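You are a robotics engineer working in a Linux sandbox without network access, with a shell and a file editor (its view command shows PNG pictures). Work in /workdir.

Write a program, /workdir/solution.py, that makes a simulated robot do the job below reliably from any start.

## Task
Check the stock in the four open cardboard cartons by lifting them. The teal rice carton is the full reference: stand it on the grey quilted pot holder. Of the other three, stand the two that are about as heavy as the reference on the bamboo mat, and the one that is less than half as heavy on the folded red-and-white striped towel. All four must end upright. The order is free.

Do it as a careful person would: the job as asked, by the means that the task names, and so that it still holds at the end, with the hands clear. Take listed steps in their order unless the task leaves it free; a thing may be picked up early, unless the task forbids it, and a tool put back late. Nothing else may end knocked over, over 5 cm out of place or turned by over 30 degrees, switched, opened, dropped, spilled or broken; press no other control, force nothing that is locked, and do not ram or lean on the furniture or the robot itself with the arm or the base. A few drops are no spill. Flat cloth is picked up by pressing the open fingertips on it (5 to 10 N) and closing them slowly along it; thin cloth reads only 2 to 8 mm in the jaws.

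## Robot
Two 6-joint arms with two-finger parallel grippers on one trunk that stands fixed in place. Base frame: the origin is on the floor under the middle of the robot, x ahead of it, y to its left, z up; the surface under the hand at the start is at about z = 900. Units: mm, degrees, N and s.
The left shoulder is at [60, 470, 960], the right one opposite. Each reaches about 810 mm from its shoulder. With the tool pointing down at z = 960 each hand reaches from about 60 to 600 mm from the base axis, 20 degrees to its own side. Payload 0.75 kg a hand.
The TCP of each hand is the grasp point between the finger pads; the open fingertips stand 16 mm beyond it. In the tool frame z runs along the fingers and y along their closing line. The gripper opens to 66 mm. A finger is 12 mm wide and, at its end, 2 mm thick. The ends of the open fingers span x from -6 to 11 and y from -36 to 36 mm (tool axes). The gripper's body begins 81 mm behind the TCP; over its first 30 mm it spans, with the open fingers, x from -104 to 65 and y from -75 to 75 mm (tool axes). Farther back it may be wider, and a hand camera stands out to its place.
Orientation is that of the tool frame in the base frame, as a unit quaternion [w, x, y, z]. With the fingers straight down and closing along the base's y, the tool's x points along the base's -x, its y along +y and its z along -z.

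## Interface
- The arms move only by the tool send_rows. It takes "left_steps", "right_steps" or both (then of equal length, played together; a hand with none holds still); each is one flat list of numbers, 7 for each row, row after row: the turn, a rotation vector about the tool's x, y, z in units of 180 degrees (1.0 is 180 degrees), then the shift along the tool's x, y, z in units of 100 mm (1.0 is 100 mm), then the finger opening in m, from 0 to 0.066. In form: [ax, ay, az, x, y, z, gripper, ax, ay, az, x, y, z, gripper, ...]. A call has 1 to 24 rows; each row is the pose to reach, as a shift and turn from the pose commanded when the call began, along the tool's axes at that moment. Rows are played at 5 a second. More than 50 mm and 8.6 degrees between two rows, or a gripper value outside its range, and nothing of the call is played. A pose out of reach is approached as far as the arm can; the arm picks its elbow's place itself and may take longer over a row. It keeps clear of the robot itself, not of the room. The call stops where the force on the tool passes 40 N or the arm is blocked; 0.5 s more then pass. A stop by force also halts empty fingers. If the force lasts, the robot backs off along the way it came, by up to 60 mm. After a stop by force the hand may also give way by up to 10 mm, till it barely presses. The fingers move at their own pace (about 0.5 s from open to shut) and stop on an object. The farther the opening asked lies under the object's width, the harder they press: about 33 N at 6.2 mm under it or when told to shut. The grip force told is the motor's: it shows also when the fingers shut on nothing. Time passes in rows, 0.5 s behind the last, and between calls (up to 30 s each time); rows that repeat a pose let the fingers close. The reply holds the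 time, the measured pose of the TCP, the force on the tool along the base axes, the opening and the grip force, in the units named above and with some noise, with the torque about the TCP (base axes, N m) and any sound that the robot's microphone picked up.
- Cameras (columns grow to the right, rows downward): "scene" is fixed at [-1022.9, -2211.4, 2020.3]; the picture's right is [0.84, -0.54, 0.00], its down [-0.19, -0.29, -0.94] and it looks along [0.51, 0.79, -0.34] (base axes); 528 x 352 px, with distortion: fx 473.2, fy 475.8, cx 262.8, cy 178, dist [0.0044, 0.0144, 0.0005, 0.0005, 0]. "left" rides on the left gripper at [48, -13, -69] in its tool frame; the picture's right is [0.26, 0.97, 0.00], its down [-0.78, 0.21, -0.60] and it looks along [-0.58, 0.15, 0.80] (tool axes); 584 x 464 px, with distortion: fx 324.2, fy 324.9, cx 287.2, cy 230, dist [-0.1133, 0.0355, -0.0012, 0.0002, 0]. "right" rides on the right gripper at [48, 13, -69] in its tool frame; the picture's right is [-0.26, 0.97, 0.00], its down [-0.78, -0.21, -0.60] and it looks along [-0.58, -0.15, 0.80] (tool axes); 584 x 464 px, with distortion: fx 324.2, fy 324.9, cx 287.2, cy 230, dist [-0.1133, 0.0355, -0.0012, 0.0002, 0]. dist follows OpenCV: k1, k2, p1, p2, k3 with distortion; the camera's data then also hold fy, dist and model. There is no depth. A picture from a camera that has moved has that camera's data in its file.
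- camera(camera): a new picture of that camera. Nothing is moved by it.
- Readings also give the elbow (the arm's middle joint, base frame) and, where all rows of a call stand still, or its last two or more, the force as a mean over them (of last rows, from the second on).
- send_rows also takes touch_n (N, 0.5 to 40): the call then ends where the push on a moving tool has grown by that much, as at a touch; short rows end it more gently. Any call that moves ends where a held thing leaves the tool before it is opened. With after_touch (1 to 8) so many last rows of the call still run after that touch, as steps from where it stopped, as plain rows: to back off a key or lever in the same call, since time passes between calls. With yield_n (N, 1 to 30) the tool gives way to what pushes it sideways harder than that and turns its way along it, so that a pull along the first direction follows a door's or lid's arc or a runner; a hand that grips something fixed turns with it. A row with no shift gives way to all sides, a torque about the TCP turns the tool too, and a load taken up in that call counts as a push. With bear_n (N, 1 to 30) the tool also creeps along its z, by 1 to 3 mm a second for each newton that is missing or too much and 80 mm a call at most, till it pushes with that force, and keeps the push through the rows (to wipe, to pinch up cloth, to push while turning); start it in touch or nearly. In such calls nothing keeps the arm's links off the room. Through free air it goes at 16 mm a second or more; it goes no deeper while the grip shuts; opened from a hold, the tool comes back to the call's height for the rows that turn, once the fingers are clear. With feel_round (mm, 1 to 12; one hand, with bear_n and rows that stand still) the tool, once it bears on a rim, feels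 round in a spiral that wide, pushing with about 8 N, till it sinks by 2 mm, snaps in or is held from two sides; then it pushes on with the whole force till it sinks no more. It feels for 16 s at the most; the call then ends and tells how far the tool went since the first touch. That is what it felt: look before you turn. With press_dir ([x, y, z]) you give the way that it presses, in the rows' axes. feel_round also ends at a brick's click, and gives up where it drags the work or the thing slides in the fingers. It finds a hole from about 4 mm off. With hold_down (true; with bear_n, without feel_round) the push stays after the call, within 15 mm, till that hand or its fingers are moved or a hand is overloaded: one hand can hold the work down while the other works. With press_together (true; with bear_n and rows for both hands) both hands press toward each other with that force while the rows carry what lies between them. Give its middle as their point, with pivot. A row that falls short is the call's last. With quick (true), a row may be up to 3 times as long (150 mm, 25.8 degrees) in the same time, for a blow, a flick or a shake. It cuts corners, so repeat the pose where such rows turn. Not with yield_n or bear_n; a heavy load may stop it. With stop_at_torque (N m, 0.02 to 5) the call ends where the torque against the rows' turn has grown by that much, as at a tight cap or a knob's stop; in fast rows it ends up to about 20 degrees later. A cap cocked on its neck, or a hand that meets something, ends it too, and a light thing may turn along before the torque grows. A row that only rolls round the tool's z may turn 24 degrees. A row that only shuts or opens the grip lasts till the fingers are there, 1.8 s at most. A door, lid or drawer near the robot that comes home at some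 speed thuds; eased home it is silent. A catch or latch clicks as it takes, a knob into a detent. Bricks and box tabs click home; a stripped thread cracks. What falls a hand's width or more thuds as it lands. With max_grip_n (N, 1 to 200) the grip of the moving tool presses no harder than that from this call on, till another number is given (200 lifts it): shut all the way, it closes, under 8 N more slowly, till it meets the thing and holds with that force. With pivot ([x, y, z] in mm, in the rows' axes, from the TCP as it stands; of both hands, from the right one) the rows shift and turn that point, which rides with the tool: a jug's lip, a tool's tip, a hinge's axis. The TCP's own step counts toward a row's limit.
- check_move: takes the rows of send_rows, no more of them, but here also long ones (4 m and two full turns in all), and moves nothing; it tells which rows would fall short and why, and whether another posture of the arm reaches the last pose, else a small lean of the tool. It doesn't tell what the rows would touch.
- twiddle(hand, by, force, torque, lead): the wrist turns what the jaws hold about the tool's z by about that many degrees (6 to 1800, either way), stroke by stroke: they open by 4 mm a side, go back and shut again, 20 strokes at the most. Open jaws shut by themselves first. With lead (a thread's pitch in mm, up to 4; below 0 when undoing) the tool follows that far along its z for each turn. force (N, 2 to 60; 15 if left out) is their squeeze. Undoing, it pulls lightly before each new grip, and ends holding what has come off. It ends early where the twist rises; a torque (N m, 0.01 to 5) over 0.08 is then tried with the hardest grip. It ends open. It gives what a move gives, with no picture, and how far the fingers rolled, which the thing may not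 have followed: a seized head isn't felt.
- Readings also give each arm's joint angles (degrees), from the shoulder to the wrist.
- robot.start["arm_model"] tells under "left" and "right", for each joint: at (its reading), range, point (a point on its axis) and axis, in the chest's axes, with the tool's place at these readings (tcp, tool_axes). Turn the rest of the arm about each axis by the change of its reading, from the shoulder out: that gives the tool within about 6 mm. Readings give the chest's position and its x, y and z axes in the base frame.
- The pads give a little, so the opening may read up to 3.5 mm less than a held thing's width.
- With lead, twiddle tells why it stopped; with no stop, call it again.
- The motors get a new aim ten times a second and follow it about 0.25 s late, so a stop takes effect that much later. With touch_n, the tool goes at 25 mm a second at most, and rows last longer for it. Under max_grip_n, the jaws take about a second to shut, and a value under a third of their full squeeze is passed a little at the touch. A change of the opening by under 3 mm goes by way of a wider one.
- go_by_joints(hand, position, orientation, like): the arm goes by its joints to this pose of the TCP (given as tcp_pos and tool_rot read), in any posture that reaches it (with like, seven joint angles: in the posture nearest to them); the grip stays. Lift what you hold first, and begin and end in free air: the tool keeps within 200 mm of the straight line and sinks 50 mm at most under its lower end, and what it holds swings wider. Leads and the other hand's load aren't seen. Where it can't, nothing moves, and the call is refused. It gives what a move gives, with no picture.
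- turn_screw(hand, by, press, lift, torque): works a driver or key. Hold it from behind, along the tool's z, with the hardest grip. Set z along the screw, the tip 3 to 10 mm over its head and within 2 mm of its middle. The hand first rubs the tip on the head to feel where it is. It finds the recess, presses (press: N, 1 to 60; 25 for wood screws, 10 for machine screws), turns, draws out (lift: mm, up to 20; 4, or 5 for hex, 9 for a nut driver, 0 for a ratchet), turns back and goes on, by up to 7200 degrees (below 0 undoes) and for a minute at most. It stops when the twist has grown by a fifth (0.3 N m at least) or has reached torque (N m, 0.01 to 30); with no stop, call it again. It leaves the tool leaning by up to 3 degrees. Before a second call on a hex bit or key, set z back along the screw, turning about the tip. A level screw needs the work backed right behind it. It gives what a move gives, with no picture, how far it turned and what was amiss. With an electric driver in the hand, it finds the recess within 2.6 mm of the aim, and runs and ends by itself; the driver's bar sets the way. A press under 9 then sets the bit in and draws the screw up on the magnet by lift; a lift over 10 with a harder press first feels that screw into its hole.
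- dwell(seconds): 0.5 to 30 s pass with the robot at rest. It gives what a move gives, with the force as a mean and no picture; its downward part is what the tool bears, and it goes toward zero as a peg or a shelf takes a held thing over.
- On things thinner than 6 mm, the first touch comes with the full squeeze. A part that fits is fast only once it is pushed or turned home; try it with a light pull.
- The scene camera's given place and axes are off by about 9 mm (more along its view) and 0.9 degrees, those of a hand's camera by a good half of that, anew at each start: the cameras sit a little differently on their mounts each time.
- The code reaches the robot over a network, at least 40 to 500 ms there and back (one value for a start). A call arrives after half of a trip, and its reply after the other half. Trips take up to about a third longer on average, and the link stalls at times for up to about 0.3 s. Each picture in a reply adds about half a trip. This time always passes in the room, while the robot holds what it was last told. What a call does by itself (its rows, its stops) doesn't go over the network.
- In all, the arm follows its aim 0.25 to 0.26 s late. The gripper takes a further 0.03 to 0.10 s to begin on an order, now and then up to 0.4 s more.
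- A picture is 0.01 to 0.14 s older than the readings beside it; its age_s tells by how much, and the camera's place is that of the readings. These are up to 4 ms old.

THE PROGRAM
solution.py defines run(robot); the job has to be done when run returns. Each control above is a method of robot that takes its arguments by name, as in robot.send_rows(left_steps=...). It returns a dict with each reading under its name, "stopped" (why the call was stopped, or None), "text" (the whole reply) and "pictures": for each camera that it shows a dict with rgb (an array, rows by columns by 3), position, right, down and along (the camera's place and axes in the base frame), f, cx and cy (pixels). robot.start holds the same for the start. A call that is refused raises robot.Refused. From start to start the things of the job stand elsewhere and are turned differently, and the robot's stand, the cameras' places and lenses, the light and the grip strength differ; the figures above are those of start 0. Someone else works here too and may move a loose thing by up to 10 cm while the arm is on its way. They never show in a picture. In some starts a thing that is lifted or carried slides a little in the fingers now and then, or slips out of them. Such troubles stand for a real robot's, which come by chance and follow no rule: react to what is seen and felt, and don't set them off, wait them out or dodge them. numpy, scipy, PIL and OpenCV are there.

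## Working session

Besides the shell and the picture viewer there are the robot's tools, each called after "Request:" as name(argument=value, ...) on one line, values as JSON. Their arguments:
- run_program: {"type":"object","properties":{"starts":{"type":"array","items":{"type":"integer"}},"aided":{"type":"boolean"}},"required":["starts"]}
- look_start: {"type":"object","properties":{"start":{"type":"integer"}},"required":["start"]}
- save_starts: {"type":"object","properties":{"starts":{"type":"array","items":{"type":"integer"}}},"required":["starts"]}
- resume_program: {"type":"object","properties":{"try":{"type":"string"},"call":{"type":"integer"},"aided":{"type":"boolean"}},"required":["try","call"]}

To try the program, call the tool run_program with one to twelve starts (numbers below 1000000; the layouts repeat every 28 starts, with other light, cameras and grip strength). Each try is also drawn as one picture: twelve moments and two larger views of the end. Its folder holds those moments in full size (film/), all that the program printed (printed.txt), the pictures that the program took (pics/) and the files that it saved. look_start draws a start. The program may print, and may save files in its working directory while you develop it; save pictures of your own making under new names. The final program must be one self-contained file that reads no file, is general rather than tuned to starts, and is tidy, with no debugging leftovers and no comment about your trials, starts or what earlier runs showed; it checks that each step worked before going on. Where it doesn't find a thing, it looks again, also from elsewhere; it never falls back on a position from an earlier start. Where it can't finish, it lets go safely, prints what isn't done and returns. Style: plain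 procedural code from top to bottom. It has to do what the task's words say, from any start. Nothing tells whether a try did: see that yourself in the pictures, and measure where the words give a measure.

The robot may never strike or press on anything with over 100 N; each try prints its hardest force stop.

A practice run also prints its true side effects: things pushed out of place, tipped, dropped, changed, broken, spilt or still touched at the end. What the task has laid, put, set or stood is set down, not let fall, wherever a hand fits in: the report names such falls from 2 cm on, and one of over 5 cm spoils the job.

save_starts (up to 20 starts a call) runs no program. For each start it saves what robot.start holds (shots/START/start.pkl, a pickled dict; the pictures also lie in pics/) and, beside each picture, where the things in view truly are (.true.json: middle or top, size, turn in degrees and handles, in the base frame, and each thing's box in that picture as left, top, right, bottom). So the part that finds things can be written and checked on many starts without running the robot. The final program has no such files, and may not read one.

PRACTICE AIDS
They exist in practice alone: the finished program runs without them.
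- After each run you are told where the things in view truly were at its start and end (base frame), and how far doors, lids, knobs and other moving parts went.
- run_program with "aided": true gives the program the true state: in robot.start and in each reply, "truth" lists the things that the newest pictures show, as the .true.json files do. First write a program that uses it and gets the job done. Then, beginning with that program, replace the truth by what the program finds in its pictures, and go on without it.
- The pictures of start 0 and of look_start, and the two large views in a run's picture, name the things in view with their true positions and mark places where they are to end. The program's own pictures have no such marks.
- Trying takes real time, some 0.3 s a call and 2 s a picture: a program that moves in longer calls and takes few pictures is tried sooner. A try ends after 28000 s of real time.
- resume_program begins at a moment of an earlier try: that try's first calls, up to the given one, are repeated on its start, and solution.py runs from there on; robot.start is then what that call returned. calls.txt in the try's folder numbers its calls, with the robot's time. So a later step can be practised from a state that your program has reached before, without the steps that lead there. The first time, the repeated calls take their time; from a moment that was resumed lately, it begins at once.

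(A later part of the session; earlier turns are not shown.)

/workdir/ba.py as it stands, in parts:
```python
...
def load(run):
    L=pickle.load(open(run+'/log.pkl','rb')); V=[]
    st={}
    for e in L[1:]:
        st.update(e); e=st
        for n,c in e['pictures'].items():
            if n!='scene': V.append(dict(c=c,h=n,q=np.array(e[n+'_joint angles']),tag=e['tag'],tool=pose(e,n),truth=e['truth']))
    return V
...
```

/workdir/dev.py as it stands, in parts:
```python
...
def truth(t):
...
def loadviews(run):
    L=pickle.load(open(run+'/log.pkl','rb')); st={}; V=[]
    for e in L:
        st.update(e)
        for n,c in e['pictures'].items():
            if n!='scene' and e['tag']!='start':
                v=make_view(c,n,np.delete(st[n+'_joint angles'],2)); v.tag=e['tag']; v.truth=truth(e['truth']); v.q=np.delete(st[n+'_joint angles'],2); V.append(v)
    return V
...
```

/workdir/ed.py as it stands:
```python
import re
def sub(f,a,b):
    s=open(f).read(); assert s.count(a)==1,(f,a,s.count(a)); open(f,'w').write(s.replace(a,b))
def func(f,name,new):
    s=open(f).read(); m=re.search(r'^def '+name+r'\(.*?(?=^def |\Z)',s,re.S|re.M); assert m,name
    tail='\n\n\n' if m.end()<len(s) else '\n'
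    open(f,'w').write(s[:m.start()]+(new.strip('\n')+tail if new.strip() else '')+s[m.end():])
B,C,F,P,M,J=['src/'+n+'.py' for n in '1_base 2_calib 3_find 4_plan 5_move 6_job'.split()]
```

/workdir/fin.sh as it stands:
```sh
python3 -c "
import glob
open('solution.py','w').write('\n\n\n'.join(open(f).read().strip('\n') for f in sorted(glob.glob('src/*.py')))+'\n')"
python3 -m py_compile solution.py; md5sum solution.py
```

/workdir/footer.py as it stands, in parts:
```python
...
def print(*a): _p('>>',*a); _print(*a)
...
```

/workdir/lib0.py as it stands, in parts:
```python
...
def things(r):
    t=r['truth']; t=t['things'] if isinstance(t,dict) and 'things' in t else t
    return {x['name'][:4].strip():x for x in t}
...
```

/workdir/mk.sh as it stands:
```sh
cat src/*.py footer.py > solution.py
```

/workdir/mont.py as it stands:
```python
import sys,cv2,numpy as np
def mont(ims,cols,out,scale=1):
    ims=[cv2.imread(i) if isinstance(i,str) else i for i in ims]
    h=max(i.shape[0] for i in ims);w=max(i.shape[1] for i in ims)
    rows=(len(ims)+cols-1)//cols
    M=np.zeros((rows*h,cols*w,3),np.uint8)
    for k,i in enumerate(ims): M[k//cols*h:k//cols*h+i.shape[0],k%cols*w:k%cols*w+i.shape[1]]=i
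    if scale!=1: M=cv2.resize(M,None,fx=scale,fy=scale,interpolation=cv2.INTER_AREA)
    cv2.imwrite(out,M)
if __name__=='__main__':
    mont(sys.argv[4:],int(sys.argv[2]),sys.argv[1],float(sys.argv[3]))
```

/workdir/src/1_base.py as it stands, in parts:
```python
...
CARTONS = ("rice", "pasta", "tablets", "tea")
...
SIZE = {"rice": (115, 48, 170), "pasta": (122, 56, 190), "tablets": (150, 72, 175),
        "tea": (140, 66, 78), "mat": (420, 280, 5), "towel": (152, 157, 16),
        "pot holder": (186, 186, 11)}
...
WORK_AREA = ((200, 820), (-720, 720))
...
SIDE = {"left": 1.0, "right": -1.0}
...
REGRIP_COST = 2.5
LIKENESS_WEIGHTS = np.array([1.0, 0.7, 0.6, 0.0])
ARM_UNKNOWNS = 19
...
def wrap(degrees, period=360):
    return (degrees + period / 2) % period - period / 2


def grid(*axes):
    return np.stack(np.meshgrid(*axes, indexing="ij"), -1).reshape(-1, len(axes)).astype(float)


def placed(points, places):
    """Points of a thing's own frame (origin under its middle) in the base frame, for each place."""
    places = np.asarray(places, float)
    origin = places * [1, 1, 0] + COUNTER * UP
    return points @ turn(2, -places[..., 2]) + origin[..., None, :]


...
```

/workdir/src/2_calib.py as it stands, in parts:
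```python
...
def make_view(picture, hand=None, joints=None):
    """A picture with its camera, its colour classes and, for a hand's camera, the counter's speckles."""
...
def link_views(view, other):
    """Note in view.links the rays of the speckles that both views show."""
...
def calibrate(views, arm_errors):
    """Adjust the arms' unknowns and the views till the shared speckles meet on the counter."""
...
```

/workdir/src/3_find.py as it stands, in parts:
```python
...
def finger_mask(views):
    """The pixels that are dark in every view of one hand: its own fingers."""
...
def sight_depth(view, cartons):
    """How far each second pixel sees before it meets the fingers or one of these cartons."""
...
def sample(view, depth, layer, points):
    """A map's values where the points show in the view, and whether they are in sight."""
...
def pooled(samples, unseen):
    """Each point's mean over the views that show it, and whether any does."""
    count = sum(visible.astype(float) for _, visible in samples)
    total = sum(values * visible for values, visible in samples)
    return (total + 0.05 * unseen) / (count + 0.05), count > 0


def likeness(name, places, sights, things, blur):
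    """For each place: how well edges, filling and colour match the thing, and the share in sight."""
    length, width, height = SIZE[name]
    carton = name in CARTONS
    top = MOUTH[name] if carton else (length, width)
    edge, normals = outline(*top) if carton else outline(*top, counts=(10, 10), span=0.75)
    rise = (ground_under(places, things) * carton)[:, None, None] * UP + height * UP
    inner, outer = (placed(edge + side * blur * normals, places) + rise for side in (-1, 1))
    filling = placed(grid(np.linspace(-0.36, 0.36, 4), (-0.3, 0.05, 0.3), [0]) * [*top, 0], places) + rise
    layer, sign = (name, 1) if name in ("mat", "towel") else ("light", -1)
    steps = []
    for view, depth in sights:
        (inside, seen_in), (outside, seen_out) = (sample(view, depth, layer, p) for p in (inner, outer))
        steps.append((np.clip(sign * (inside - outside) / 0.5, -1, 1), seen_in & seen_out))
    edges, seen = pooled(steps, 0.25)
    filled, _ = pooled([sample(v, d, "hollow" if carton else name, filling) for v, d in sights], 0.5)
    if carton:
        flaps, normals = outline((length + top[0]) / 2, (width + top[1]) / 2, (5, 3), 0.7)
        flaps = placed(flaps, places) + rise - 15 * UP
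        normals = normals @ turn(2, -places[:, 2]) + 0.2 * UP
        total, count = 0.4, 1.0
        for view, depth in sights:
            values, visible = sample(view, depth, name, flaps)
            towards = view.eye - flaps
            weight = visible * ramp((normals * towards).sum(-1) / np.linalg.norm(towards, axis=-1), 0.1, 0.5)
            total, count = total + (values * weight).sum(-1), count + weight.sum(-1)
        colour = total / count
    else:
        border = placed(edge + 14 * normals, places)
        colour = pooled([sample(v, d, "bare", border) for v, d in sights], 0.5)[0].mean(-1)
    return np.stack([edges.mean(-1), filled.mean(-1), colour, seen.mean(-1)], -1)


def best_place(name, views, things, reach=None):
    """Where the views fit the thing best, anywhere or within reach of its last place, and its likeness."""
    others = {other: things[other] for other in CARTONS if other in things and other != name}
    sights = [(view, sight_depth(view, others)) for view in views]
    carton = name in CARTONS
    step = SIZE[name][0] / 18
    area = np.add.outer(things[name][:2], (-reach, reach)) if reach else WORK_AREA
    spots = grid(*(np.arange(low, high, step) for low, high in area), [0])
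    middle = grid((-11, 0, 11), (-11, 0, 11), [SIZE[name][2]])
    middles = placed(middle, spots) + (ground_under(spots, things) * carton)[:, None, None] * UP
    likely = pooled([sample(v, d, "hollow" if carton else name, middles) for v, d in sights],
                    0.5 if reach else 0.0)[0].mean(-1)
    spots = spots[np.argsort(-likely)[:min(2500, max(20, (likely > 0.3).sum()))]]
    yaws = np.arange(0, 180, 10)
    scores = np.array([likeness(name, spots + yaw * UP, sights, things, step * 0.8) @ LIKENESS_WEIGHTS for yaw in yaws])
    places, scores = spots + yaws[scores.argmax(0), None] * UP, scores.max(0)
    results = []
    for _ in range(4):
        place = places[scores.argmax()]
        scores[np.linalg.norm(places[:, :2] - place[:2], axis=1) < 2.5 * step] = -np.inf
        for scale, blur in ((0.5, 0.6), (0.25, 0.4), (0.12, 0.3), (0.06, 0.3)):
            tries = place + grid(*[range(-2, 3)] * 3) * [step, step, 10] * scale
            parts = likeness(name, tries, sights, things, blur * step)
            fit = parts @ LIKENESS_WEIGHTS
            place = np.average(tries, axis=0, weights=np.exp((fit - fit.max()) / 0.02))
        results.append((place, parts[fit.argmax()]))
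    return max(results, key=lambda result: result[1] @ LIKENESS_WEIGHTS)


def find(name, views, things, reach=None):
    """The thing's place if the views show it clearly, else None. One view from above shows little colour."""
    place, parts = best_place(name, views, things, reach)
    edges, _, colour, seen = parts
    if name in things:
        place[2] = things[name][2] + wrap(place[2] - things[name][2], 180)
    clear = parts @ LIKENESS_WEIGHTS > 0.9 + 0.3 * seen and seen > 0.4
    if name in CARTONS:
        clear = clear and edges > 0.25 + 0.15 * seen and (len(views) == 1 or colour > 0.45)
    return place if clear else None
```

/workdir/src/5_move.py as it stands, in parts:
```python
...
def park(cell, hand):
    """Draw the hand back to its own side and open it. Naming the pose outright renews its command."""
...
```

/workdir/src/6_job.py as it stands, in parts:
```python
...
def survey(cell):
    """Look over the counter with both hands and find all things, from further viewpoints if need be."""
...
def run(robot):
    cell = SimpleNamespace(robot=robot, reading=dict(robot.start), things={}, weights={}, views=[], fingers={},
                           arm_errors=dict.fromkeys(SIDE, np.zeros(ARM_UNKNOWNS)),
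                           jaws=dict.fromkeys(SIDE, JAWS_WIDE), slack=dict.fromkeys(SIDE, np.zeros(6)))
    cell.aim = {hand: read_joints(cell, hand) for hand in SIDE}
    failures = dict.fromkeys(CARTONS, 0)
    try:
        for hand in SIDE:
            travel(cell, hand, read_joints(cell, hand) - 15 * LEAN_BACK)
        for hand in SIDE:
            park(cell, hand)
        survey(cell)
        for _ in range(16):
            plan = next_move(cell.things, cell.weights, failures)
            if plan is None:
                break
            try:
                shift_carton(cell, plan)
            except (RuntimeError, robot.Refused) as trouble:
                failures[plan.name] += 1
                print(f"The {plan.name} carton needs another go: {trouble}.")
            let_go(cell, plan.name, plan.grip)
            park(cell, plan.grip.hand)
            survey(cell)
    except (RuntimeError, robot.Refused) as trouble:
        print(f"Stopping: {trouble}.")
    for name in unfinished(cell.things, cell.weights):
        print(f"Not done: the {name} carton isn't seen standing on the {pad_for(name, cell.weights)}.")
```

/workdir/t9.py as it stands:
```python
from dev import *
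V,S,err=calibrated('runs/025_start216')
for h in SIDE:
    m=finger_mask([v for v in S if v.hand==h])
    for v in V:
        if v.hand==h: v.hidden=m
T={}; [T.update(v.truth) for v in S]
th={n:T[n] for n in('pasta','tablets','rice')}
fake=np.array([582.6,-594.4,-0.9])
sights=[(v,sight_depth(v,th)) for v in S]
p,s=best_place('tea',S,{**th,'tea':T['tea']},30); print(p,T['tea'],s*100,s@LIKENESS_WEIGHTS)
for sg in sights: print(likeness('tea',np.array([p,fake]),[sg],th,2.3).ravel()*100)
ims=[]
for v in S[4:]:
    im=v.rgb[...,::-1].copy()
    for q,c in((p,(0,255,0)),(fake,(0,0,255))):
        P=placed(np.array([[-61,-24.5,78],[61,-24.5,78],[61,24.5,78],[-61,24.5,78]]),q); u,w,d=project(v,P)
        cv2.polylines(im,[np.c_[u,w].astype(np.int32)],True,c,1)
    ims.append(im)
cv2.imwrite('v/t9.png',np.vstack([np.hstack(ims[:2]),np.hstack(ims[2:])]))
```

View /workdir/v/t9.png

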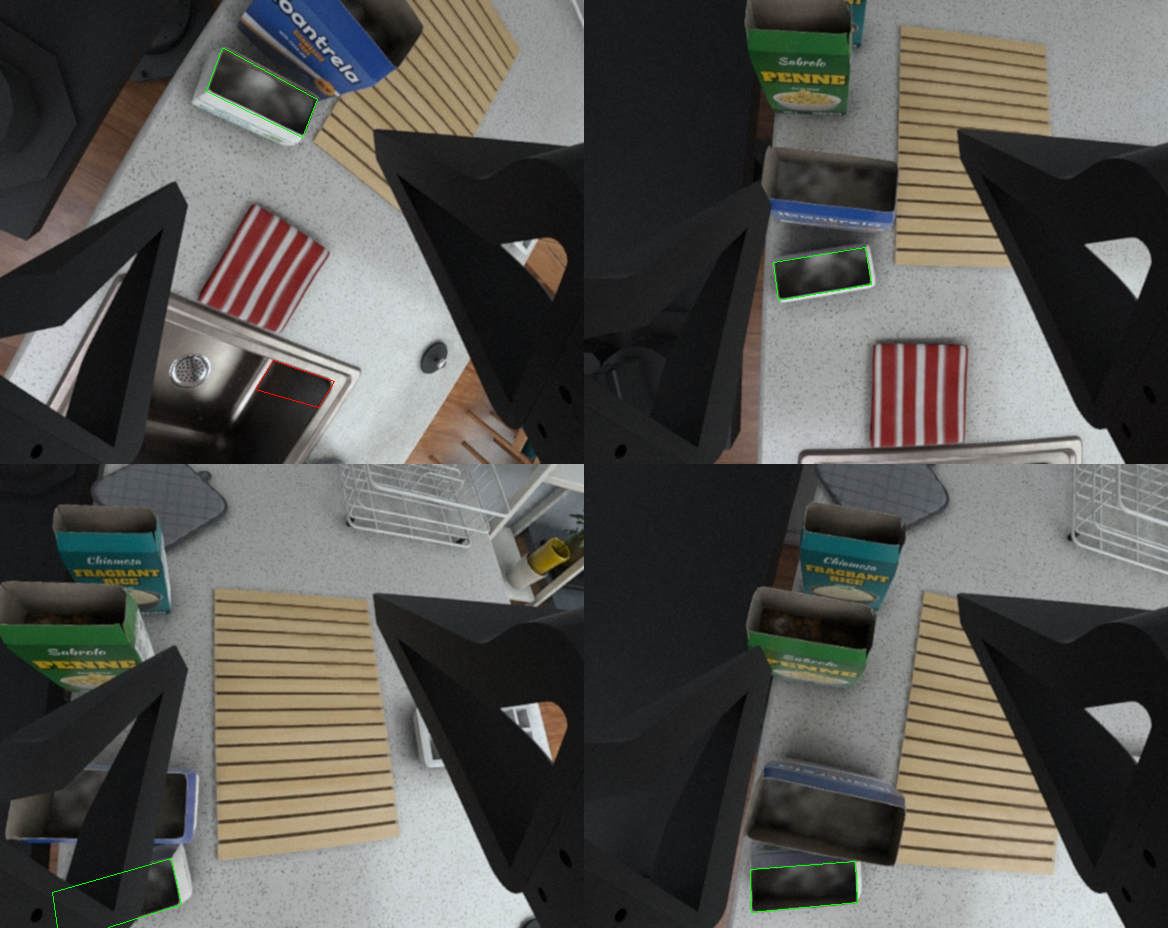

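```bash
cd /workdir && cat >> t9.py <<'EOF'
step=140/18; spots=grid(*(np.arange(a,b,step) for a,b in WORK_AREA),[0]); mid=placed(grid((-11,0,11),(-11,0,11),[78]),spots)
lk=pooled([sample(v,d,'hollow',mid) for v,d in sights],0.0)[0].mean(-1); k=np.linalg.norm(spots[:,:2]-p[:2],axis=1).argsort()[:4]
print('likely at true',lk[k]*100,'rank',[(lk>x).sum() for x in lk[k]],'n>0.3',(lk>0.3).sum())
EOF
python3 t9.py | tail -1; python3 - <<'EOF'
from ed import *
sub(B,"LIKENESS_WEIGHTS = np.array([1.0, 0.7, 0.6, 0.0])","LIKENESS_WEIGHTS = np.array([1.0, 0.7, 0.6, 0.25, 0.0])")
sub(F,'''and whether any does."""''','''and how many do."""''')
sub(F,"(count + 0.05), count > 0","(count + 0.05), count")
sub(F,"match the thing, and the share in sight.","match the thing, and the shares seen twice and at all.")
sub(F,"edges, seen = pooled(steps, 0.25)","edges, sightings = pooled(steps, 0.25)")
sub(F,"colour, seen.mean(-1)], -1)","colour, (sightings > 1).mean(-1), (sightings > 0).mean(-1)], -1)")
sub(F,"[:min(2500, max(20, (likely > 0.3).sum()))]","[:max(20, (likely > 0.2).sum())]")
sub(F,"    for _ in range(4):\n        place = places","    for _ in range(6):\n        place = places")
sub(F,"edges, _, colour, seen = parts","edges, _, colour, _, seen = parts")
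sub(F,"clear = parts @ LIKENESS_WEIGHTS > 0.9","clear = parts[:3] @ LIKENESS_WEIGHTS[:3] > 0.9")
EOF
cat > t10.py <<'EOF'
from dev import *
import dev
cv2.setNumThreads(1)
src=open('src/3_find.py').read().replace("return max(results, key=lambda result: result[1] @ LIKENESS_WEIGHTS)","RES[:]=results; return max(results, key=lambda result: result[1] @ LIKENESS_WEIGHTS)")
RES=[]; exec(src)
runs=sorted(os.path.dirname(f) for b in sys.argv[2:] for f in glob.glob(f'runs/{b}_*/log.pkl'))[::-1][int(sys.argv[1])::2]
for run in runs:
    L=pickle.load(open(run+'/log.pkl','rb')); st={}; S=[]
    for e in L:
        st.update(e)
        for n,c in e['pictures'].items():
            if n!='scene' and e['tag']=='survey' and len(S)<8:
                v=make_view(c,n,np.delete(st[n+'_joint angles'],2)); v.truth=truth(e['truth'])
                for o in S: link_views(v,o)
                S.append(v)
    calibrate(S,{h:np.zeros(ARM_UNKNOWNS) for h in SIDE})
    for h in SIDE:
        m=finger_mask([v for v in S if v.hand==h])
        for v in S:
            if v.hand==h: v.hidden=m
    T={}; [T.update(v.truth) for v in S]; th={}; o=[]; t=time.time()
    for n in sorted(SIZE,key=lambda n:-SIZE[n][2]):
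        th[n],s=best_place(n,S,th)
        d=np.array([np.linalg.norm(r[0][:2]-T[n][:2]) for r in RES]); sc=np.array([r[1]@LIKENESS_WEIGHTS for r in RES])
        lk=''
        if n=='tea':
            lk=' lk%.2f'%pooled([sample(v,sight_depth(v,{k:th[k] for k in th if k!=n}),'hollow',placed(grid((-11,0,11),(-11,0,11),[78]),th[n][None])) for v in S],0.0)[0].mean()
        o.append(f"{n[:3]} {sc[d<30].max(initial=0):.2f}/{sc[d>90].max(initial=0):.1f}#{np.argmax(d<30)}"+lk)
    print(run[5:8],run[14:],' '.join(o).replace('#0','').replace('/0.0',''),round(time.time()-t),flush=True)
EOF
export OMP_NUM_THREADS=1 OPENBLAS_NUM_THREADS=1; for k in 0 1; do timeout 560 python3 t10.py $k 018 019 020 022 023 025 > v/t10_$k.txt 2>&1 & done; wait; cat v/t10_?.txt
```

```text
likely at true [78.9 88.  89.1 93.3] rank [np.int64(779), np.int64(623), np.int64(610), np.int64(552)] n>0.3 2246
025 216 pas 2.04/1.3 tab 2.24 ric 2.04/1.5 tea 2.19/1.9 lk0.85 tow 2.09 pot 1.85 mat 2.32/1.6 10
023 120 pas 2.22/1.2 tab 2.21/1.3 ric 2.32/1.4 tea 2.34/1.8 lk0.89 tow 2.16 pot 1.80/1.2 mat 2.01/1.5 17
023 117 pas 2.32 tab 2.08 ric 2.38/1.3 tea 2.25/1.9 lk0.73 tow 2.02 pot 1.83 mat 2.34/1.6 10
023 115 pas 2.35/1.2 tab 2.28 ric 2.30/1.5 tea 2.39/1.8 lk0.87 tow 2.01 pot 1.84/1.5 mat 2.28/1.5 10
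023 113 pas 2.23 tab 2.27 ric 2.14/1.6 tea 2.36/1.7 lk0.93 tow 2.08 pot 1.74 mat 2.28/1.5 15
023 111 pas 2.24 tab 2.28 ric 2.09/1.4 tea 2.36/1.7 lk0.85 tow 2.04 pot 1.91 mat 2.36/1.6 13
023 107 pas 2.26/1.3 tab 2.25 ric 2.43/1.4 tea 2.26/1.7 lk0.90 tow 2.01 pot 1.62/1.3 mat 2.33/1.6 13
022 110 pas 2.32/1.3 tab 2.39 ric 2.39/1.5 tea 2.32/1.8 lk0.86 tow 1.76 pot 1.78 mat 2.33/1.6 12
022 108 pas 2.25 tab 2.27 ric 2.31/1.5 tea 2.29/1.8 lk0.90 tow 2.02 pot 1.86 mat 2.04/1.6 13
022 106 pas 2.14 tab 2.20 ric 2.29/1.5 tea 2.44/1.8 lk0.91 tow 1.91 pot 1.82/1.3 mat 2.31/1.7 13
022 104 pas 2.18 tab 2.37 ric 2.16/1.5 tea 2.29/1.8 lk0.85 tow 1.91 pot 1.75/1.3 mat 2.40/1.6 13
022 102 pas 2.14 tab 2.31 ric 2.42/1.6 tea 2.43/1.7 lk0.91 tow 1.99 pot 1.83 mat 2.45/1.6 16
022 100 pas 2.19/1.2 tab 2.33 ric 2.06/1.6 tea 2.43/1.7 lk0.95 tow 2.20 pot 1.73/1.3 mat 2.44/1.6 15
020 35 pas 2.24/1.2 tab 2.30/1.4 ric 2.34/1.4 tea 2.39/1.8 lk0.91 tow 2.12 pot 1.75 mat 2.46/1.7 17
020 30 pas 2.27/1.2 tab 2.30 ric 2.26/1.3 tea 2.31/1.8 lk0.94 tow 2.02 pot 1.86 mat 2.20/1.6 15
020 28 pas 2.25 tab 2.22/1.3 ric 2.32/1.4 tea 2.37/1.8 lk0.89 tow 2.15 pot 1.71 mat 2.42/1.7 14
020 11 pas 2.23/1.3 tab 2.37 ric 2.36/1.4 tea 2.18/1.7 lk0.94 tow 2.27 pot 1.85/1.4 mat 2.39/1.7 16
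019 38 pas 2.25/1.2 tab 2.29/1.2 ric 2.40/1.4 tea 2.41/1.6 lk0.94 tow 2.01 pot 1.75/1.3 mat 2.43/1.7 18
019 25 pas 2.34/1.2 tab 2.25 ric 2.22/1.5 tea 2.17/1.9 lk0.91 tow 2.10 pot 1.88/1.4 mat 2.36/1.6 14
019 19 pas 2.24 tab 2.28 ric 2.31/1.2 tea 2.31/1.7 lk0.82 tow 2.10 pot 1.77 mat 2.42/1.6 16
019 15 pas 2.23/1.2 tab 2.33 ric 2.23/1.3 tea 2.34/1.8 lk0.91 tow 2.13 pot 1.71 mat 2.14/1.6 13
019 12 pas 2.23/1.2 tab 2.28 ric 2.26/1.3 tea 2.39/1.8 lk0.94 tow 2.01 pot 1.93 mat 2.35/1.6 15
018 8 pas 2.34/1.2 tab 2.22 ric 2.34/1.4 tea 2.35/1.7 lk0.91 tow 2.19 pot 1.75 mat 2.15/1.6 13
018 3 pas 2.27/1.3 tab 2.27 ric 2.13/1.5 tea 2.41/1.7 lk0.88 tow 2.01 pot 1.71 mat 2.33/1.6 14
018 24 pas 2.25/1.2 tab 2.24 ric 2.30/1.3 tea 2.31/1.8 lk0.88 tow 2.07 pot 1.89 mat 1.90/1.4 21
023 121 pas 2.36/1.3 tab 2.41 ric 2.32/1.4 tea 2.35/1.7 lk0.95 tow 1.99 pot 1.74/1.3 mat 2.38/1.6 14
023 118 pas 2.32/1.2 tab 2.37 ric 2.28/1.4 tea 2.39/1.8 lk0.92 tow 1.96 pot 1.65/1.3 mat 2.38/1.6 13
023 116 pas 2.12 tab 2.23/1.2 ric 2.25/1.5 tea 2.29/1.8 lk0.92 tow 2.11 pot 1.91/1.4 mat 2.27/1.6 9
023 114 pas 2.24/1.2 tab 2.30 ric 2.24/1.2 tea 2.31/1.8 lk0.93 tow 2.05 pot 1.80 mat 2.26/1.6 11
023 112 pas 2.26 tab 2.23 ric 2.27/1.4 tea 2.31/1.8 lk0.91 tow 2.14 pot 1.82/1.3 mat 2.30/1.6 10
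023 109 pas 2.32 tab 2.28 ric 2.11/1.4 tea 2.19/1.8 lk0.93 tow 2.11 pot 1.88/1.5 mat 2.41/1.6 11
022 111 pas 2.23 tab 2.23 ric 2.10/1.4 tea 2.35/1.7 lk0.84 tow 2.03 pot 1.92 mat 2.36/1.6 15
022 109 pas 2.31 tab 2.26 ric 2.09/1.3 tea 2.20/1.8 lk0.93 tow 2.12 pot 1.87/1.4 mat 2.40/1.6 13
022 107 pas 2.22/1.3 tab 2.26 ric 2.41/1.4 tea 2.26/1.7 lk0.90 tow 2.02 pot 1.61/1.3 mat 2.33/1.6 14
022 105 pas 2.27/1.3 tab 2.30 ric 2.28/1.5 tea 2.35/1.9 lk0.78 tow 2.06 pot 1.65/1.4 mat 2.09/1.6 12
022 103 pas 2.21/1.3 tab 2.27 ric 2.23/1.2 tea 2.29/1.7 lk0.85 tow 2.16 pot 1.62/1.3 mat 2.31/1.6 15
022 101 pas 2.19/1.2 tab 2.14 ric 2.06/1.4 tea 2.30/1.8 lk0.92 tow 1.93 pot 1.79 mat 2.41/1.6 14
020 46 pas 2.27 tab 2.33 ric 2.41/1.5 tea 2.38/1.7 lk0.88 tow 2.05 pot 1.76/1.3 mat 2.49/1.6 15
020 34 pas 2.28/1.1 tab 2.27 ric 2.28/1.5 tea 2.25/1.9 lk0.88 tow 1.93 pot 1.67/1.3 mat 1.74/1.5 16
020 29 pas 2.24 tab 2.21 ric 2.08/1.4 tea 2.38/1.7 lk0.93 tow 2.03 pot 1.73 mat 2.47/1.7 15
020 19 pas 2.29 tab 2.29 ric 2.30/1.2 tea 2.31/1.7 lk0.85 tow 2.09 pot 1.76 mat 2.42/1.6 17
019 44 pas 2.17 tab 2.29 ric 2.13/1.4 tea 2.37/1.8 lk0.90 tow 1.86 pot 1.77/1.4 mat 2.44/1.6 15
019 27 pas 2.25 tab 2.23 ric 2.24/1.4 tea 2.35/1.8 lk0.88 tow 1.94 pot 1.90 mat 2.39/1.6 17
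019 21 pas 2.32/1.2 tab 2.20/1.3 ric 2.24/1.5 tea 2.39/1.9 lk0.83 tow 2.11 pot 1.68/1.4 mat 2.17/1.4 20
019 17 pas 2.26 tab 2.23 ric 2.21/1.3 tea 2.25/1.9 lk0.90 tow 2.17 pot 1.77 mat 2.27/1.5 15
019 13 pas 2.12/1.3 tab 2.33 ric 2.31 tea 2.32/1.7 lk0.97 tow 2.04 pot 1.79 mat 2.15/1.4 18
019 11 pas 2.23/1.3 tab 2.38 ric 2.34/1.4 tea 2.17/1.7 lk0.93 tow 2.27 pot 1.84/1.4 mat 2.39/1.7 13
018 5 pas 2.26 tab 2.17 ric 2.34/1.4 tea 2.24/1.9 lk0.76 tow 2.29 pot 1.87/1.4 mat 2.42/1.7 12
018 26 pas 2.36/1.3 tab 2.40 ric 2.33/1.5 tea 2.31/1.8 lk0.86 tow 1.78 pot 1.78/1.4 mat 2.26/1.6 13
018 23 pas 2.23/1.3 tab 2.18 ric 2.45/1.4 tea 2.24/1.8 lk0.86 tow 2.02 pot 1.68/1.3 mat 2.22/1.5 16
```

```bash
cd /workdir; cat > t11.py <<'EOF'
from dev import *
cv2.setNumThreads(1)
runs=sorted(os.path.dirname(f) for b in sys.argv[2:] for f in glob.glob(f'runs/{b}_*/log.pkl'))[::-1][int(sys.argv[1])::2]
import dev
dev.find_speckles=lambda v:None
for run in runs:
    L=pickle.load(open(run+'/log.pkl','rb')); st={}; P=[]
    for e in L:
        st.update(e)
        for n,c in e['pictures'].items():
            if n!='scene' and e['tag']=='survey': P.append((c,n,np.delete(st[n+'_joint angles'],2),truth(e['truth'])))
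    o=[]
    for part in (P[:8],P[-8:]):
        S=[make_view(*p[:3]) for p in part]; T={}; [T.update(p[3]) for p in part]
        for h in SIDE:
            m=finger_mask([v for v in S if v.hand==h])
            for v in S:
                if v.hand==h: v.hidden=m
        for n in CARTONS:
            if n in T:
                s=likeness(n,T[n][None],[(v,sight_depth(v,{k:T[k] for k in CARTONS if k!=n and k in T})) for v in S],T,2)[0]
                if s[3]<0.8: o.append(f'{n} {T[n][:2]} twice {s[3]:.2f} seen {s[4]:.2f}')
        o.append('|')
    if len(o)>2: print(run[5:],*o,flush=True)
EOF
export OMP_NUM_THREADS=1 OPENBLAS_NUM_THREADS=1; for k in 0 1; do timeout 500 python3 t11.py $k 018 019 020 022 023 > v/t11_$k.txt 2>&1 & done; wait; cat v/t11_?.txt
cat > t12.py <<'EOF'
exec(open('t9.py').read().split('fake=')[0])
src=open('src/3_find.py').read().replace("return max(results,","print([(r[0].round(),round(r[1]@LIKENESS_WEIGHTS,2)) for r in results]); return max(results,"); exec(src)
LIKENESS_WEIGHTS=LIKENESS_WEIGHTS*[1,1,1,0,0]; best_place('tea',S,th)
EOF
python3 t12.py
```

```text
023_start121 rice [430. 311.] twice 0.73 seen 1.00 | rice [499. 516.] twice 0.00 seen 1.00 tablets [635. 281.] twice 0.32 seen 0.86 |
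023_start118 | rice [555. 353.] twice 0.45 seen 0.82 tablets [ 640. -233.] twice 0.77 seen 1.00 |
023_start116 | rice [489. 383.] twice 0.55 seen 0.95 |
022_start111 | rice [443. 328.] twice 0.77 seen 1.00 |
022_start107 | rice [350. 563.] twice 0.00 seen 0.77 |
022_start105 | rice [561. 287.] twice 0.18 seen 0.77 |
020_start46 | rice [378. 522.] twice 0.00 seen 0.86 pasta [588. 281.] twice 0.05 seen 0.86 |
020_start34 | rice [566. 341.] twice 0.00 seen 0.59 tablets [ 635. -231.] twice 0.64 seen 1.00 |
020_start29 | rice [529. 316.] twice 0.27 seen 0.91 |
019_start44 | tea [ 335. -466.] twice 0.64 seen 0.86 |
019_start27 | rice [443. 325.] twice 0.68 seen 1.00 |
019_start21 | rice [564. 288.] twice 0.23 seen 0.91 |
019_start11 | tablets [ 628. -262.] twice 0.55 seen 1.00 |
018_start5 | rice [350. 444.] twice 0.64 seen 0.91 |
018_start26 | tablets [ 639. -332.] twice 0.00 seen 0.50 tea [ 404. -528.] twice 0.27 seen 0.82 |
018_start23 | rice [391. 470.] twice 0.41 seen 1.00 |
023_start120 | rice [492. 478.] twice 0.50 seen 1.00 |
023_start117 | rice [353. 450.] twice 0.64 seen 0.91 |
023_start115 | rice [492. 283.] twice 0.64 seen 1.00 tablets [ 619. -247.] twice 0.45 seen 0.95 tea [ 595. -430.] twice 0.73 seen 1.00 |
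023_start111 | rice [441. 331.] twice 0.77 seen 1.00 |
023_start107 | rice [383. 474.] twice 0.41 seen 1.00 |
022_start110 | pasta [ 638. -152.] twice 0.77 seen 1.00 tablets [ 639. -331.] twice 0.00 seen 0.59 tea [ 403. -536.] twice 0.41 seen 1.00 |
022_start106 | rice [458. 516.] twice 0.00 seen 1.00 pasta [521. 239.] twice 0.64 seen 1.00 |
022_start104 | tea [ 480. -481.] twice 0.77 seen 1.00 |
022_start102 | rice [377. 517.] twice 0.00 seen 0.77 pasta [588. 279.] twice 0.05 seen 0.86 |
020_start35 | rice [478. 347.] twice 0.64 seen 1.00 |
020_start11 | tablets [ 627. -263.] twice 0.59 seen 1.00 |
019_start38 | rice [426. 504.] twice 0.00 seen 1.00 tablets [631. 286.] twice 0.23 seen 0.64 |
019_start19 | pasta [275. 232.] twice 0.64 seen 1.00 |
019_start15 | rice [509. 330.] twice 0.55 seen 1.00 |
018_start8 | rice [494. 485.] twice 0.36 seen 1.00 |
018_start3 | rice [490. 284.] twice 0.45 seen 1.00 tablets [ 632. -231.] twice 0.73 seen 0.95 |
[(array([ 583., -594.,   -1.]), np.float64(1.88)), (array([ 487., -628.,   88.]), np.float64(1.6)), (array([ 449., -676.,  178.]), np.float64(1.65)), (array([ 548., -629.,   91.]), np.float64(1.69)), (array([ 327., -286.,   11.]), np.float64(1.95)), (array([ 537., -592.,   -0.]), np.float64(1.68))]
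```

```bash
cd /workdir && python3 - <<'EOF'
from ed import *
func(F,'find','''
def find(name, views, things, reach=None):
    """The thing's place if the views show it clearly, else None.

    One view from above shows little colour. Where no carton is expected, two views have to show it.
    """
    place, parts = best_place(name, views, things, reach)
    edges, _, colour, seen_twice, seen = parts
    if name in things:
        place[2] = things[name][2] + wrap(place[2] - things[name][2], 180)
    clear = parts[:3] @ LIKENESS_WEIGHTS[:3] > 0.9 + 0.3 * seen and seen > 0.4
    if name in CARTONS:
        clear = (clear and edges > 0.25 + 0.15 * seen and (len(views) == 1 or colour > 0.45)
                 and (reach or seen_twice > 0.3))
    return place if clear else None
''')
sub(J,'''            park(cell, plan.grip.hand)
            survey(cell)''','''            park(cell, plan.grip.hand)
            if plan.name not in cell.weights:
                del cell.things[plan.name]
            survey(cell)''')
EOF
sh fin.sh
```

```text
7a1248da860182653872d3b053b315fa  solution.py
```

Request:
run_program(starts=[216,300,301,302,303,304,305,306,307,308,309,310])

```text
start 216: the program ran to its end; ended at 573 s after 280 calls; force stops 0; side effects: none; picture: runs/026_start216/film.png
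truly, at the start (base frame, mm): fragrant rice box middle [315.0, 110.0, 985.0], turned 4.0 degrees; pot holder middle [353.0, 332.0, 906.0], turned -47.0 degrees; tea box middle [332.0, -286.0, 939.0], turned -169.0 degrees; folded tea towel middle [487.0, -476.0, 908.0], turned 180.0 degrees; pasta box middle [294.0, -9.0, 995.0], turned 1.0 degrees; bamboo mat middle [580.0, -67.0, 902.0], turned -90.0 degrees; dishwasher tablet box middle [341.0, -185.0, 987.0], turned 176.0 degrees
truly, at the end (base frame, mm): fragrant rice box middle [342.0, 320.0, 995.0], turned -1.0 degrees; pot holder middle [355.0, 332.0, 906.0], turned -47.0 degrees; tea box middle [480.0, -473.0, 956.0], turned -89.0 degrees; folded tea towel middle [487.0, -475.0, 908.0], turned -180.0 degrees; pasta box middle [520.0, -229.0, 1000.0], turned 1.0 degrees; bamboo mat middle [580.0, -67.0, 902.0], turned -90.0 degrees; dishwasher tablet box middle [524.0, -78.0, 992.0], turned -105.0 degrees
The rice carton weighs 6.1 N.
The tea carton weighs 1.7 N.
The tablets carton weighs 6.1 N.
The pasta carton weighs 5.0 N.

start 300: the program ran to its end; ended at 6 s after 3 calls; force stops 0; side effects: none; picture: runs/026_start300/film.png
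truly, at the start (base frame, mm): fragrant rice box middle [315.0, 110.0, 985.0], turned 4.0 degrees; pot holder middle [353.0, 332.0, 906.0], turned -47.0 degrees; tea box middle [332.0, -286.0, 939.0], turned -169.0 degrees; folded tea towel middle [487.0, -476.0, 908.0], turned 180.0 degrees; pasta box middle [294.0, -9.0, 995.0], turned 1.0 degrees; bamboo mat middle [580.0, -67.0, 902.0], turned -90.0 degrees; dishwasher tablet box middle [341.0, -185.0, 987.0], turned 176.0 degrees
truly, at the end (base frame, mm): fragrant rice box middle [315.0, 110.0, 985.0], turned 4.0 degrees; pot holder middle [353.0, 332.0, 906.0], turned -47.0 degrees; tea box middle [332.0, -286.0, 939.0], turned -169.0 degrees; folded tea towel middle [487.0, -476.0, 908.0], turned 180.0 degrees; pasta box middle [294.0, -9.0, 995.0], turned 1.0 degrees; bamboo mat middle [580.0, -67.0, 902.0], turned -90.0 degrees; dishwasher tablet box middle [341.0, -185.0, 987.0], turned 176.0 degrees
Stopping: the left arm doesn't get through.
Not done: the rice carton isn't seen standing on the pot holder.
Not done: the pasta carton isn't seen standing on the mat.
Not done: the tablets carton isn't seen standing on the mat.
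Not done: the tea carton isn't seen standing on the towel.

start 301: the program ran to its end; ended at 699 s after 287 calls; force stops 0; side effects: none; picture: runs/026_start301/film.png
truly, at the start (base frame, mm): fragrant rice box middle [401.0, 84.0, 985.0], turned -8.0 degrees; pot holder middle [560.0, 283.0, 906.0], turned 101.0 degrees; tea box middle [314.0, -308.0, 939.0], turned 175.0 degrees; folded tea towel middle [537.0, -444.0, 908.0], turned -5.0 degrees; pasta box middle [376.0, -17.0, 995.0], turned 30.0 degrees; bamboo mat middle [630.0, -100.0, 902.0], turned -90.0 degrees; dishwasher tablet box middle [324.0, -150.0, 987.0], turned 168.0 degrees
truly, at the end (base frame, mm): fragrant rice box middle [567.0, 284.0, 995.0], turned 11.0 degrees; pot holder middle [560.0, 283.0, 906.0], turned 101.0 degrees; tea box middle [538.0, -438.0, 956.0], turned 84.0 degrees; folded tea towel middle [537.0, -444.0, 908.0], turned -5.0 degrees; pasta box middle [596.0, -53.0, 1000.0], turned 15.0 degrees; bamboo mat middle [630.0, -100.0, 902.0], turned -90.0 degrees; dishwasher tablet box middle [599.0, -228.0, 992.0], turned 180.0 degrees
The rice carton weighs 5.6 N.
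The tea carton weighs 2.0 N.
The tablets carton weighs 6.4 N.
The pasta carton weighs 5.7 N.

start 302: the program ran to its end; ended at 580 s after 282 calls; force stops 0; side effects: none; picture: runs/026_start302/film.png
truly, at the start (base frame, mm): fragrant rice box middle [331.0, 338.0, 985.0], turned -1.0 degrees; pot holder middle [469.0, 512.0, 906.0], turned 177.0 degrees; tea box middle [346.0, -59.0, 939.0], turned 67.0 degrees; folded tea towel middle [428.0, -300.0, 908.0], turned 103.0 degrees; pasta box middle [315.0, 221.0, 995.0], turned 49.0 degrees; bamboo mat middle [585.0, 100.0, 902.0], turned 98.0 degrees; dishwasher tablet box middle [330.0, 108.0, 987.0], turned 0.0 degrees
truly, at the end (base frame, mm): fragrant rice box middle [462.0, 516.0, 995.0], turned -3.0 degrees; pot holder middle [467.0, 511.0, 906.0], turned 177.0 degrees; tea box middle [427.0, -297.0, 956.0], turned 13.0 degrees; folded tea towel middle [429.0, -300.0, 908.0], turned 103.0 degrees; pasta box middle [523.0, 236.0, 1000.0], turned 8.0 degrees; bamboo mat middle [585.0, 100.0, 902.0], turned 98.0 degrees; dishwasher tablet box middle [517.0, 107.0, 992.0], turned -82.0 degrees
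The rice carton weighs 5.5 N.
The tea carton weighs 1.7 N.
The tablets carton weighs 6.5 N.
The pasta carton weighs 5.9 N.

start 303: the program ran to its end; ended at 703 s after 341 calls; force stops 0; side effects: none; picture: runs/026_start303/film.png
truly, at the start (base frame, mm): fragrant rice box middle [371.0, 230.0, 985.0], turned -150.0 degrees; pot holder middle [371.0, 476.0, 906.0], turned 93.0 degrees; tea box middle [405.0, -98.0, 939.0], turned -178.0 degrees; folded tea towel middle [425.0, -364.0, 908.0], turned 93.0 degrees; pasta box middle [413.0, 104.0, 995.0], turned -177.0 degrees; bamboo mat middle [630.0, 70.0, 902.0], turned -90.0 degrees; dishwasher tablet box middle [387.0, 7.0, 987.0], turned 170.0 degrees
truly, at the end (base frame, mm): fragrant rice box middle [385.0, 472.0, 995.0], turned -132.0 degrees; pot holder middle [372.0, 476.0, 906.0], turned 93.0 degrees; tea box middle [422.0, -367.0, 956.0], turned -176.0 degrees; folded tea towel middle [427.0, -364.0, 908.0], turned 93.0 degrees; pasta box middle [595.0, 52.0, 1000.0], turned 119.0 degrees; bamboo mat middle [630.0, 70.0, 902.0], turned -90.0 degrees; dishwasher tablet box middle [587.0, 213.0, 992.0], turned -179.0 degrees
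The rice carton weighs 5.8 N.
The tea carton weighs 1.8 N.
The pasta carton weighs 5.8 N.
The tablets carton weighs 6.4 N.

start 304: the program ran to its end; ended at 794 s after 380 calls; force stops 0; side effects: none; picture: runs/026_start304/film.png
truly, at the start (base frame, mm): fragrant rice box middle [389.0, 189.0, 985.0], turned 175.0 degrees; pot holder middle [385.0, 388.0, 906.0], turned 130.0 degrees; tea box middle [382.0, -155.0, 939.0], turned -5.0 degrees; folded tea towel middle [508.0, -355.0, 908.0], turned 76.0 degrees; pasta box middle [393.0, 92.0, 995.0], turned 10.0 degrees; bamboo mat middle [648.0, 13.0, 902.0], turned -89.0 degrees; dishwasher tablet box middle [358.0, -25.0, 987.0], turned 16.0 degrees
truly, at the end (base frame, mm): fragrant rice box middle [393.0, 393.0, 995.0], turned 176.0 degrees; pot holder middle [382.0, 388.0, 906.0], turned 130.0 degrees; tea box middle [507.0, -354.0, 956.0], turned 78.0 degrees; folded tea towel middle [508.0, -355.0, 908.0], turned 76.0 degrees; pasta box middle [605.0, 144.0, 1000.0], turned 0.0 degrees; bamboo mat middle [648.0, 13.0, 902.0], turned -89.0 degrees; dishwasher tablet box middle [593.0, -145.0, 992.0], turned 0.0 degrees
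The rice carton weighs 5.7 N.
The tea carton needs another go: it slid down in the fingers.
The tea carton needs another go: it slipped out of the fingers.
The tea carton weighs 1.9 N.
The tablets carton weighs 6.8 N.
The pasta carton weighs 5.9 N.

start 305: the program ran to its end; ended at 688 s after 352 calls; force stops 0; side effects: none; picture: runs/026_start305/film.png
truly, at the start (base frame, mm): fragrant rice box middle [330.0, 125.0, 985.0], turned 0.0 degrees; pot holder middle [374.0, 326.0, 906.0], turned 86.0 degrees; tea box middle [330.0, -235.0, 939.0], turned 0.0 degrees; folded tea towel middle [462.0, -410.0, 908.0], turned 55.0 degrees; pasta box middle [351.0, 2.0, 995.0], turned 148.0 degrees; bamboo mat middle [580.0, -55.0, 902.0], turned -90.0 degrees; dishwasher tablet box middle [312.0, -152.0, 987.0], turned 0.0 degrees
truly, at the end (base frame, mm): fragrant rice box middle [383.0, 320.0, 995.0], turned -5.0 degrees; pot holder middle [373.0, 326.0, 906.0], turned 86.0 degrees; tea box middle [459.0, -410.0, 956.0], turned -35.0 degrees; folded tea towel middle [462.0, -410.0, 908.0], turned 55.0 degrees; pasta box middle [552.0, 53.0, 1000.0], turned 134.0 degrees; bamboo mat middle [580.0, -55.0, 902.0], turned -90.0 degrees; dishwasher tablet box middle [562.0, -175.0, 992.0], turned 0.0 degrees
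The rice carton weighs 5.6 N.
The tablets carton needs another go: it slipped out of the fingers.
The tablets carton weighs 6.3 N.
The tea carton needs another go: it isn't where it was.
The tea carton weighs 1.8 N.
The pasta carton weighs 6.0 N.

start 306: the program ran to its end; ended at 906 s after 369 calls; force stops 0; side effects: none; picture: runs/026_start306/film.png
truly, at the start (base frame, mm): fragrant rice box middle [451.0, -34.0, 985.0], turned -2.0 degrees; pot holder middle [568.0, 219.0, 906.0], turned -172.0 degrees; tea box middle [382.0, -349.0, 939.0], turned 175.0 degrees; folded tea towel middle [406.0, -540.0, 908.0], turned 35.0 degrees; pasta box middle [382.0, -122.0, 995.0], turned -160.0 degrees; bamboo mat middle [670.0, -200.0, 902.0], turned -90.0 degrees; dishwasher tablet box middle [403.0, -227.0, 987.0], turned 174.0 degrees
truly, at the end (base frame, mm): fragrant rice box middle [563.0, 233.0, 995.0], turned 143.0 degrees; pot holder middle [568.0, 219.0, 906.0], turned -172.0 degrees; tea box middle [402.0, -537.0, 956.0], turned 125.0 degrees; folded tea towel middle [406.0, -541.0, 908.0], turned 35.0 degrees; pasta box middle [639.0, -155.0, 1000.0], turned -151.0 degrees; bamboo mat middle [670.0, -200.0, 902.0], turned -90.0 degrees; dishwasher tablet box middle [640.0, -332.0, 992.0], turned 180.0 degrees
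The tea carton needs another go: it isn't where it was.
The tea carton weighs 1.4 N.
The tablets carton weighs 6.5 N.
The pasta carton weighs 5.7 N.
The rice carton weighs 5.6 N.

start 307: the program ran to its end; ended at 568 s after 279 calls; force stops 0; side effects: none; picture: runs/026_start307/film.png
truly, at the start (base frame, mm): fragrant rice box middle [372.0, 125.0, 985.0], turned -2.0 degrees; pot holder middle [447.0, 319.0, 906.0], turned -175.0 degrees; tea box middle [360.0, -230.0, 939.0], turned -35.0 degrees; folded tea towel middle [477.0, -415.0, 909.0], turned 112.0 degrees; pasta box middle [342.0, 20.0, 995.0], turned 0.0 degrees; bamboo mat middle [592.0, -50.0, 902.0], turned -90.0 degrees; dishwasher tablet box middle [342.0, -100.0, 987.0], turned 0.0 degrees
truly, at the end (base frame, mm): fragrant rice box middle [440.0, 326.0, 995.0], turned 5.0 degrees; pot holder middle [445.0, 317.0, 906.0], turned -175.0 degrees; tea box middle [473.0, -416.0, 956.0], turned 22.0 degrees; folded tea towel middle [477.0, -414.0, 909.0], turned 112.0 degrees; pasta box middle [548.0, 61.0, 1000.0], turned -46.0 degrees; bamboo mat middle [592.0, -50.0, 902.0], turned -90.0 degrees; dishwasher tablet box middle [558.0, -155.0, 992.0], turned 0.0 degrees
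The rice carton weighs 5.7 N.
The tablets carton weighs 6.8 N.
The tea carton weighs 1.7 N.
The pasta carton weighs 5.8 N.

start 308: the program ran to its end; ended at 608 s after 275 calls; force stops 0; side effects: none; picture: runs/026_start308/film.png
truly, at the start (base frame, mm): fragrant rice box middle [332.0, 199.0, 985.0], turned 8.0 degrees; pot holder middle [487.0, 382.0, 906.0], turned -20.0 degrees; tea box middle [330.0, -207.0, 939.0], turned 0.0 degrees; folded tea towel middle [448.0, -354.0, 908.0], turned -87.0 degrees; pasta box middle [299.0, 48.0, 995.0], turned -64.0 degrees; bamboo mat middle [580.0, -27.0, 902.0], turned -90.0 degrees; dishwasher tablet box middle [330.0, -77.0, 987.0], turned 0.0 degrees
truly, at the end (base frame, mm): fragrant rice box middle [479.0, 368.0, 995.0], turned 24.0 degrees; pot holder middle [489.0, 382.0, 906.0], turned -20.0 degrees; tea box middle [449.0, -351.0, 956.0], turned 4.0 degrees; folded tea towel middle [450.0, -354.0, 908.0], turned -87.0 degrees; pasta box middle [513.0, 144.0, 1000.0], turned -1.0 degrees; bamboo mat middle [580.0, -27.0, 902.0], turned -90.0 degrees; dishwasher tablet box middle [561.0, -158.0, 992.0], turned 0.0 degrees
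The rice carton weighs 5.9 N.
The tablets carton weighs 6.5 N.
The tea carton weighs 1.8 N.
The pasta carton weighs 5.8 N.

start 309: the program ran to its end; ended at 710 s after 324 calls; force stops 0; side effects: none; picture: runs/026_start309/film.png
truly, at the start (base frame, mm): fragrant rice box middle [330.0, 130.0, 985.0], turned 0.0 degrees; pot holder middle [532.0, 307.0, 906.0], turned 131.0 degrees; tea box middle [330.0, -230.0, 939.0], turned 0.0 degrees; folded tea towel middle [313.0, -383.0, 908.0], turned -176.0 degrees; pasta box middle [303.0, 37.0, 995.0], turned -14.0 degrees; bamboo mat middle [580.0, -50.0, 902.0], turned -90.0 degrees; dishwasher tablet box middle [313.0, -105.0, 987.0], turned 152.0 degrees
truly, at the end (base frame, mm): fragrant rice box middle [529.0, 317.0, 996.0], turned -3.0 degrees; pot holder middle [531.0, 308.0, 906.0], turned 132.0 degrees; tea box middle [312.0, -379.0, 956.0], turned -86.0 degrees; folded tea towel middle [313.0, -383.0, 908.0], turned -176.0 degrees; pasta box middle [549.0, 59.0, 1000.0], turned -30.0 degrees; bamboo mat middle [580.0, -50.0, 902.0], turned -90.0 degrees; dishwasher tablet box middle [552.0, -180.0, 992.0], turned -180.0 degrees
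The rice carton weighs 5.5 N.
The tablets carton needs another go: it slipped out of the fingers.
The tea carton weighs 1.7 N.
The tablets carton weighs 6.1 N.
The pasta carton weighs 5.8 N.

start 310: the program ran to its end; ended at 565 s after 279 calls; force stops 0; side effects: none; picture: runs/026_start310/film.png
truly, at the start (base frame, mm): fragrant rice box middle [380.0, 142.0, 985.0], turned 0.0 degrees; pot holder middle [435.0, 418.0, 906.0], turned -58.0 degrees; tea box middle [380.0, -218.0, 939.0], turned 0.0 degrees; folded tea towel middle [526.0, -374.0, 908.0], turned -116.0 degrees; pasta box middle [365.0, 46.0, 995.0], turned -12.0 degrees; bamboo mat middle [630.0, -38.0, 902.0], turned -90.0 degrees; dishwasher tablet box middle [391.0, -104.0, 987.0], turned 162.0 degrees
truly, at the end (base frame, mm): fragrant rice box middle [418.0, 411.0, 995.0], turned -13.0 degrees; pot holder middle [437.0, 418.0, 906.0], turned -58.0 degrees; tea box middle [522.0, -372.0, 956.0], turned -25.0 degrees; folded tea towel middle [526.0, -374.0, 908.0], turned -116.0 degrees; pasta box middle [598.0, 85.0, 1000.0], turned -16.0 degrees; bamboo mat middle [630.0, -38.0, 902.0], turned -90.0 degrees; dishwasher tablet box middle [592.0, -186.0, 992.0], turned -180.0 degrees
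The rice carton weighs 5.4 N.
The tea carton weighs 1.4 N.
The tablets carton weighs 6.4 N.
The pasta carton weighs 5.8 N.
```

```bash
cd /workdir; cp solution.py v/final_026.py; cat runs/026_start300/calls.txt; sh mk.sh; cat >> solution.py <<'EOF'
def survey(*a): return None
EOF
```

```text
1 2.7 s send_rows
2 4.4 s send_rows
3 6.0 s send_rows
```

Request:
run_program(starts=[300], aided=true)

```text
start 300: the program ran to its end; ended at 6 s after 3 calls; force stops 0; side effects: none; picture: runs/027_start300/film.png
truly, at the start (base frame, mm): fragrant rice box middle [315.0, 110.0, 985.0], turned 4.0 degrees; pot holder middle [353.0, 332.0, 906.0], turned -47.0 degrees; tea box middle [332.0, -286.0, 939.0], turned -169.0 degrees; folded tea towel middle [487.0, -476.0, 908.0], turned 180.0 degrees; pasta box middle [294.0, -9.0, 995.0], turned 1.0 degrees; bamboo mat middle [580.0, -67.0, 902.0], turned -90.0 degrees; dishwasher tablet box middle [341.0, -185.0, 987.0], turned 176.0 degrees
truly, at the end (base frame, mm): fragrant rice box middle [315.0, 110.0, 985.0], turned 4.0 degrees; pot holder middle [353.0, 332.0, 906.0], turned -47.0 degrees; tea box middle [332.0, -286.0, 939.0], turned -169.0 degrees; folded tea towel middle [487.0, -476.0, 908.0], turned 180.0 degrees; pasta box middle [294.0, -9.0, 995.0], turned 1.0 degrees; bamboo mat middle [580.0, -67.0, 902.0], turned -90.0 degrees; dishwasher tablet box middle [341.0, -185.0, 987.0], turned 176.0 degrees
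Stopping: the left arm doesn't get through.
Not done: the rice carton isn't seen standing on the pot holder.
Not done: the pasta carton isn't seen standing on the mat.
Not done: the tablets carton isn't seen standing on the mat.
Not done: the tea carton isn't seen standing on the towel.
```

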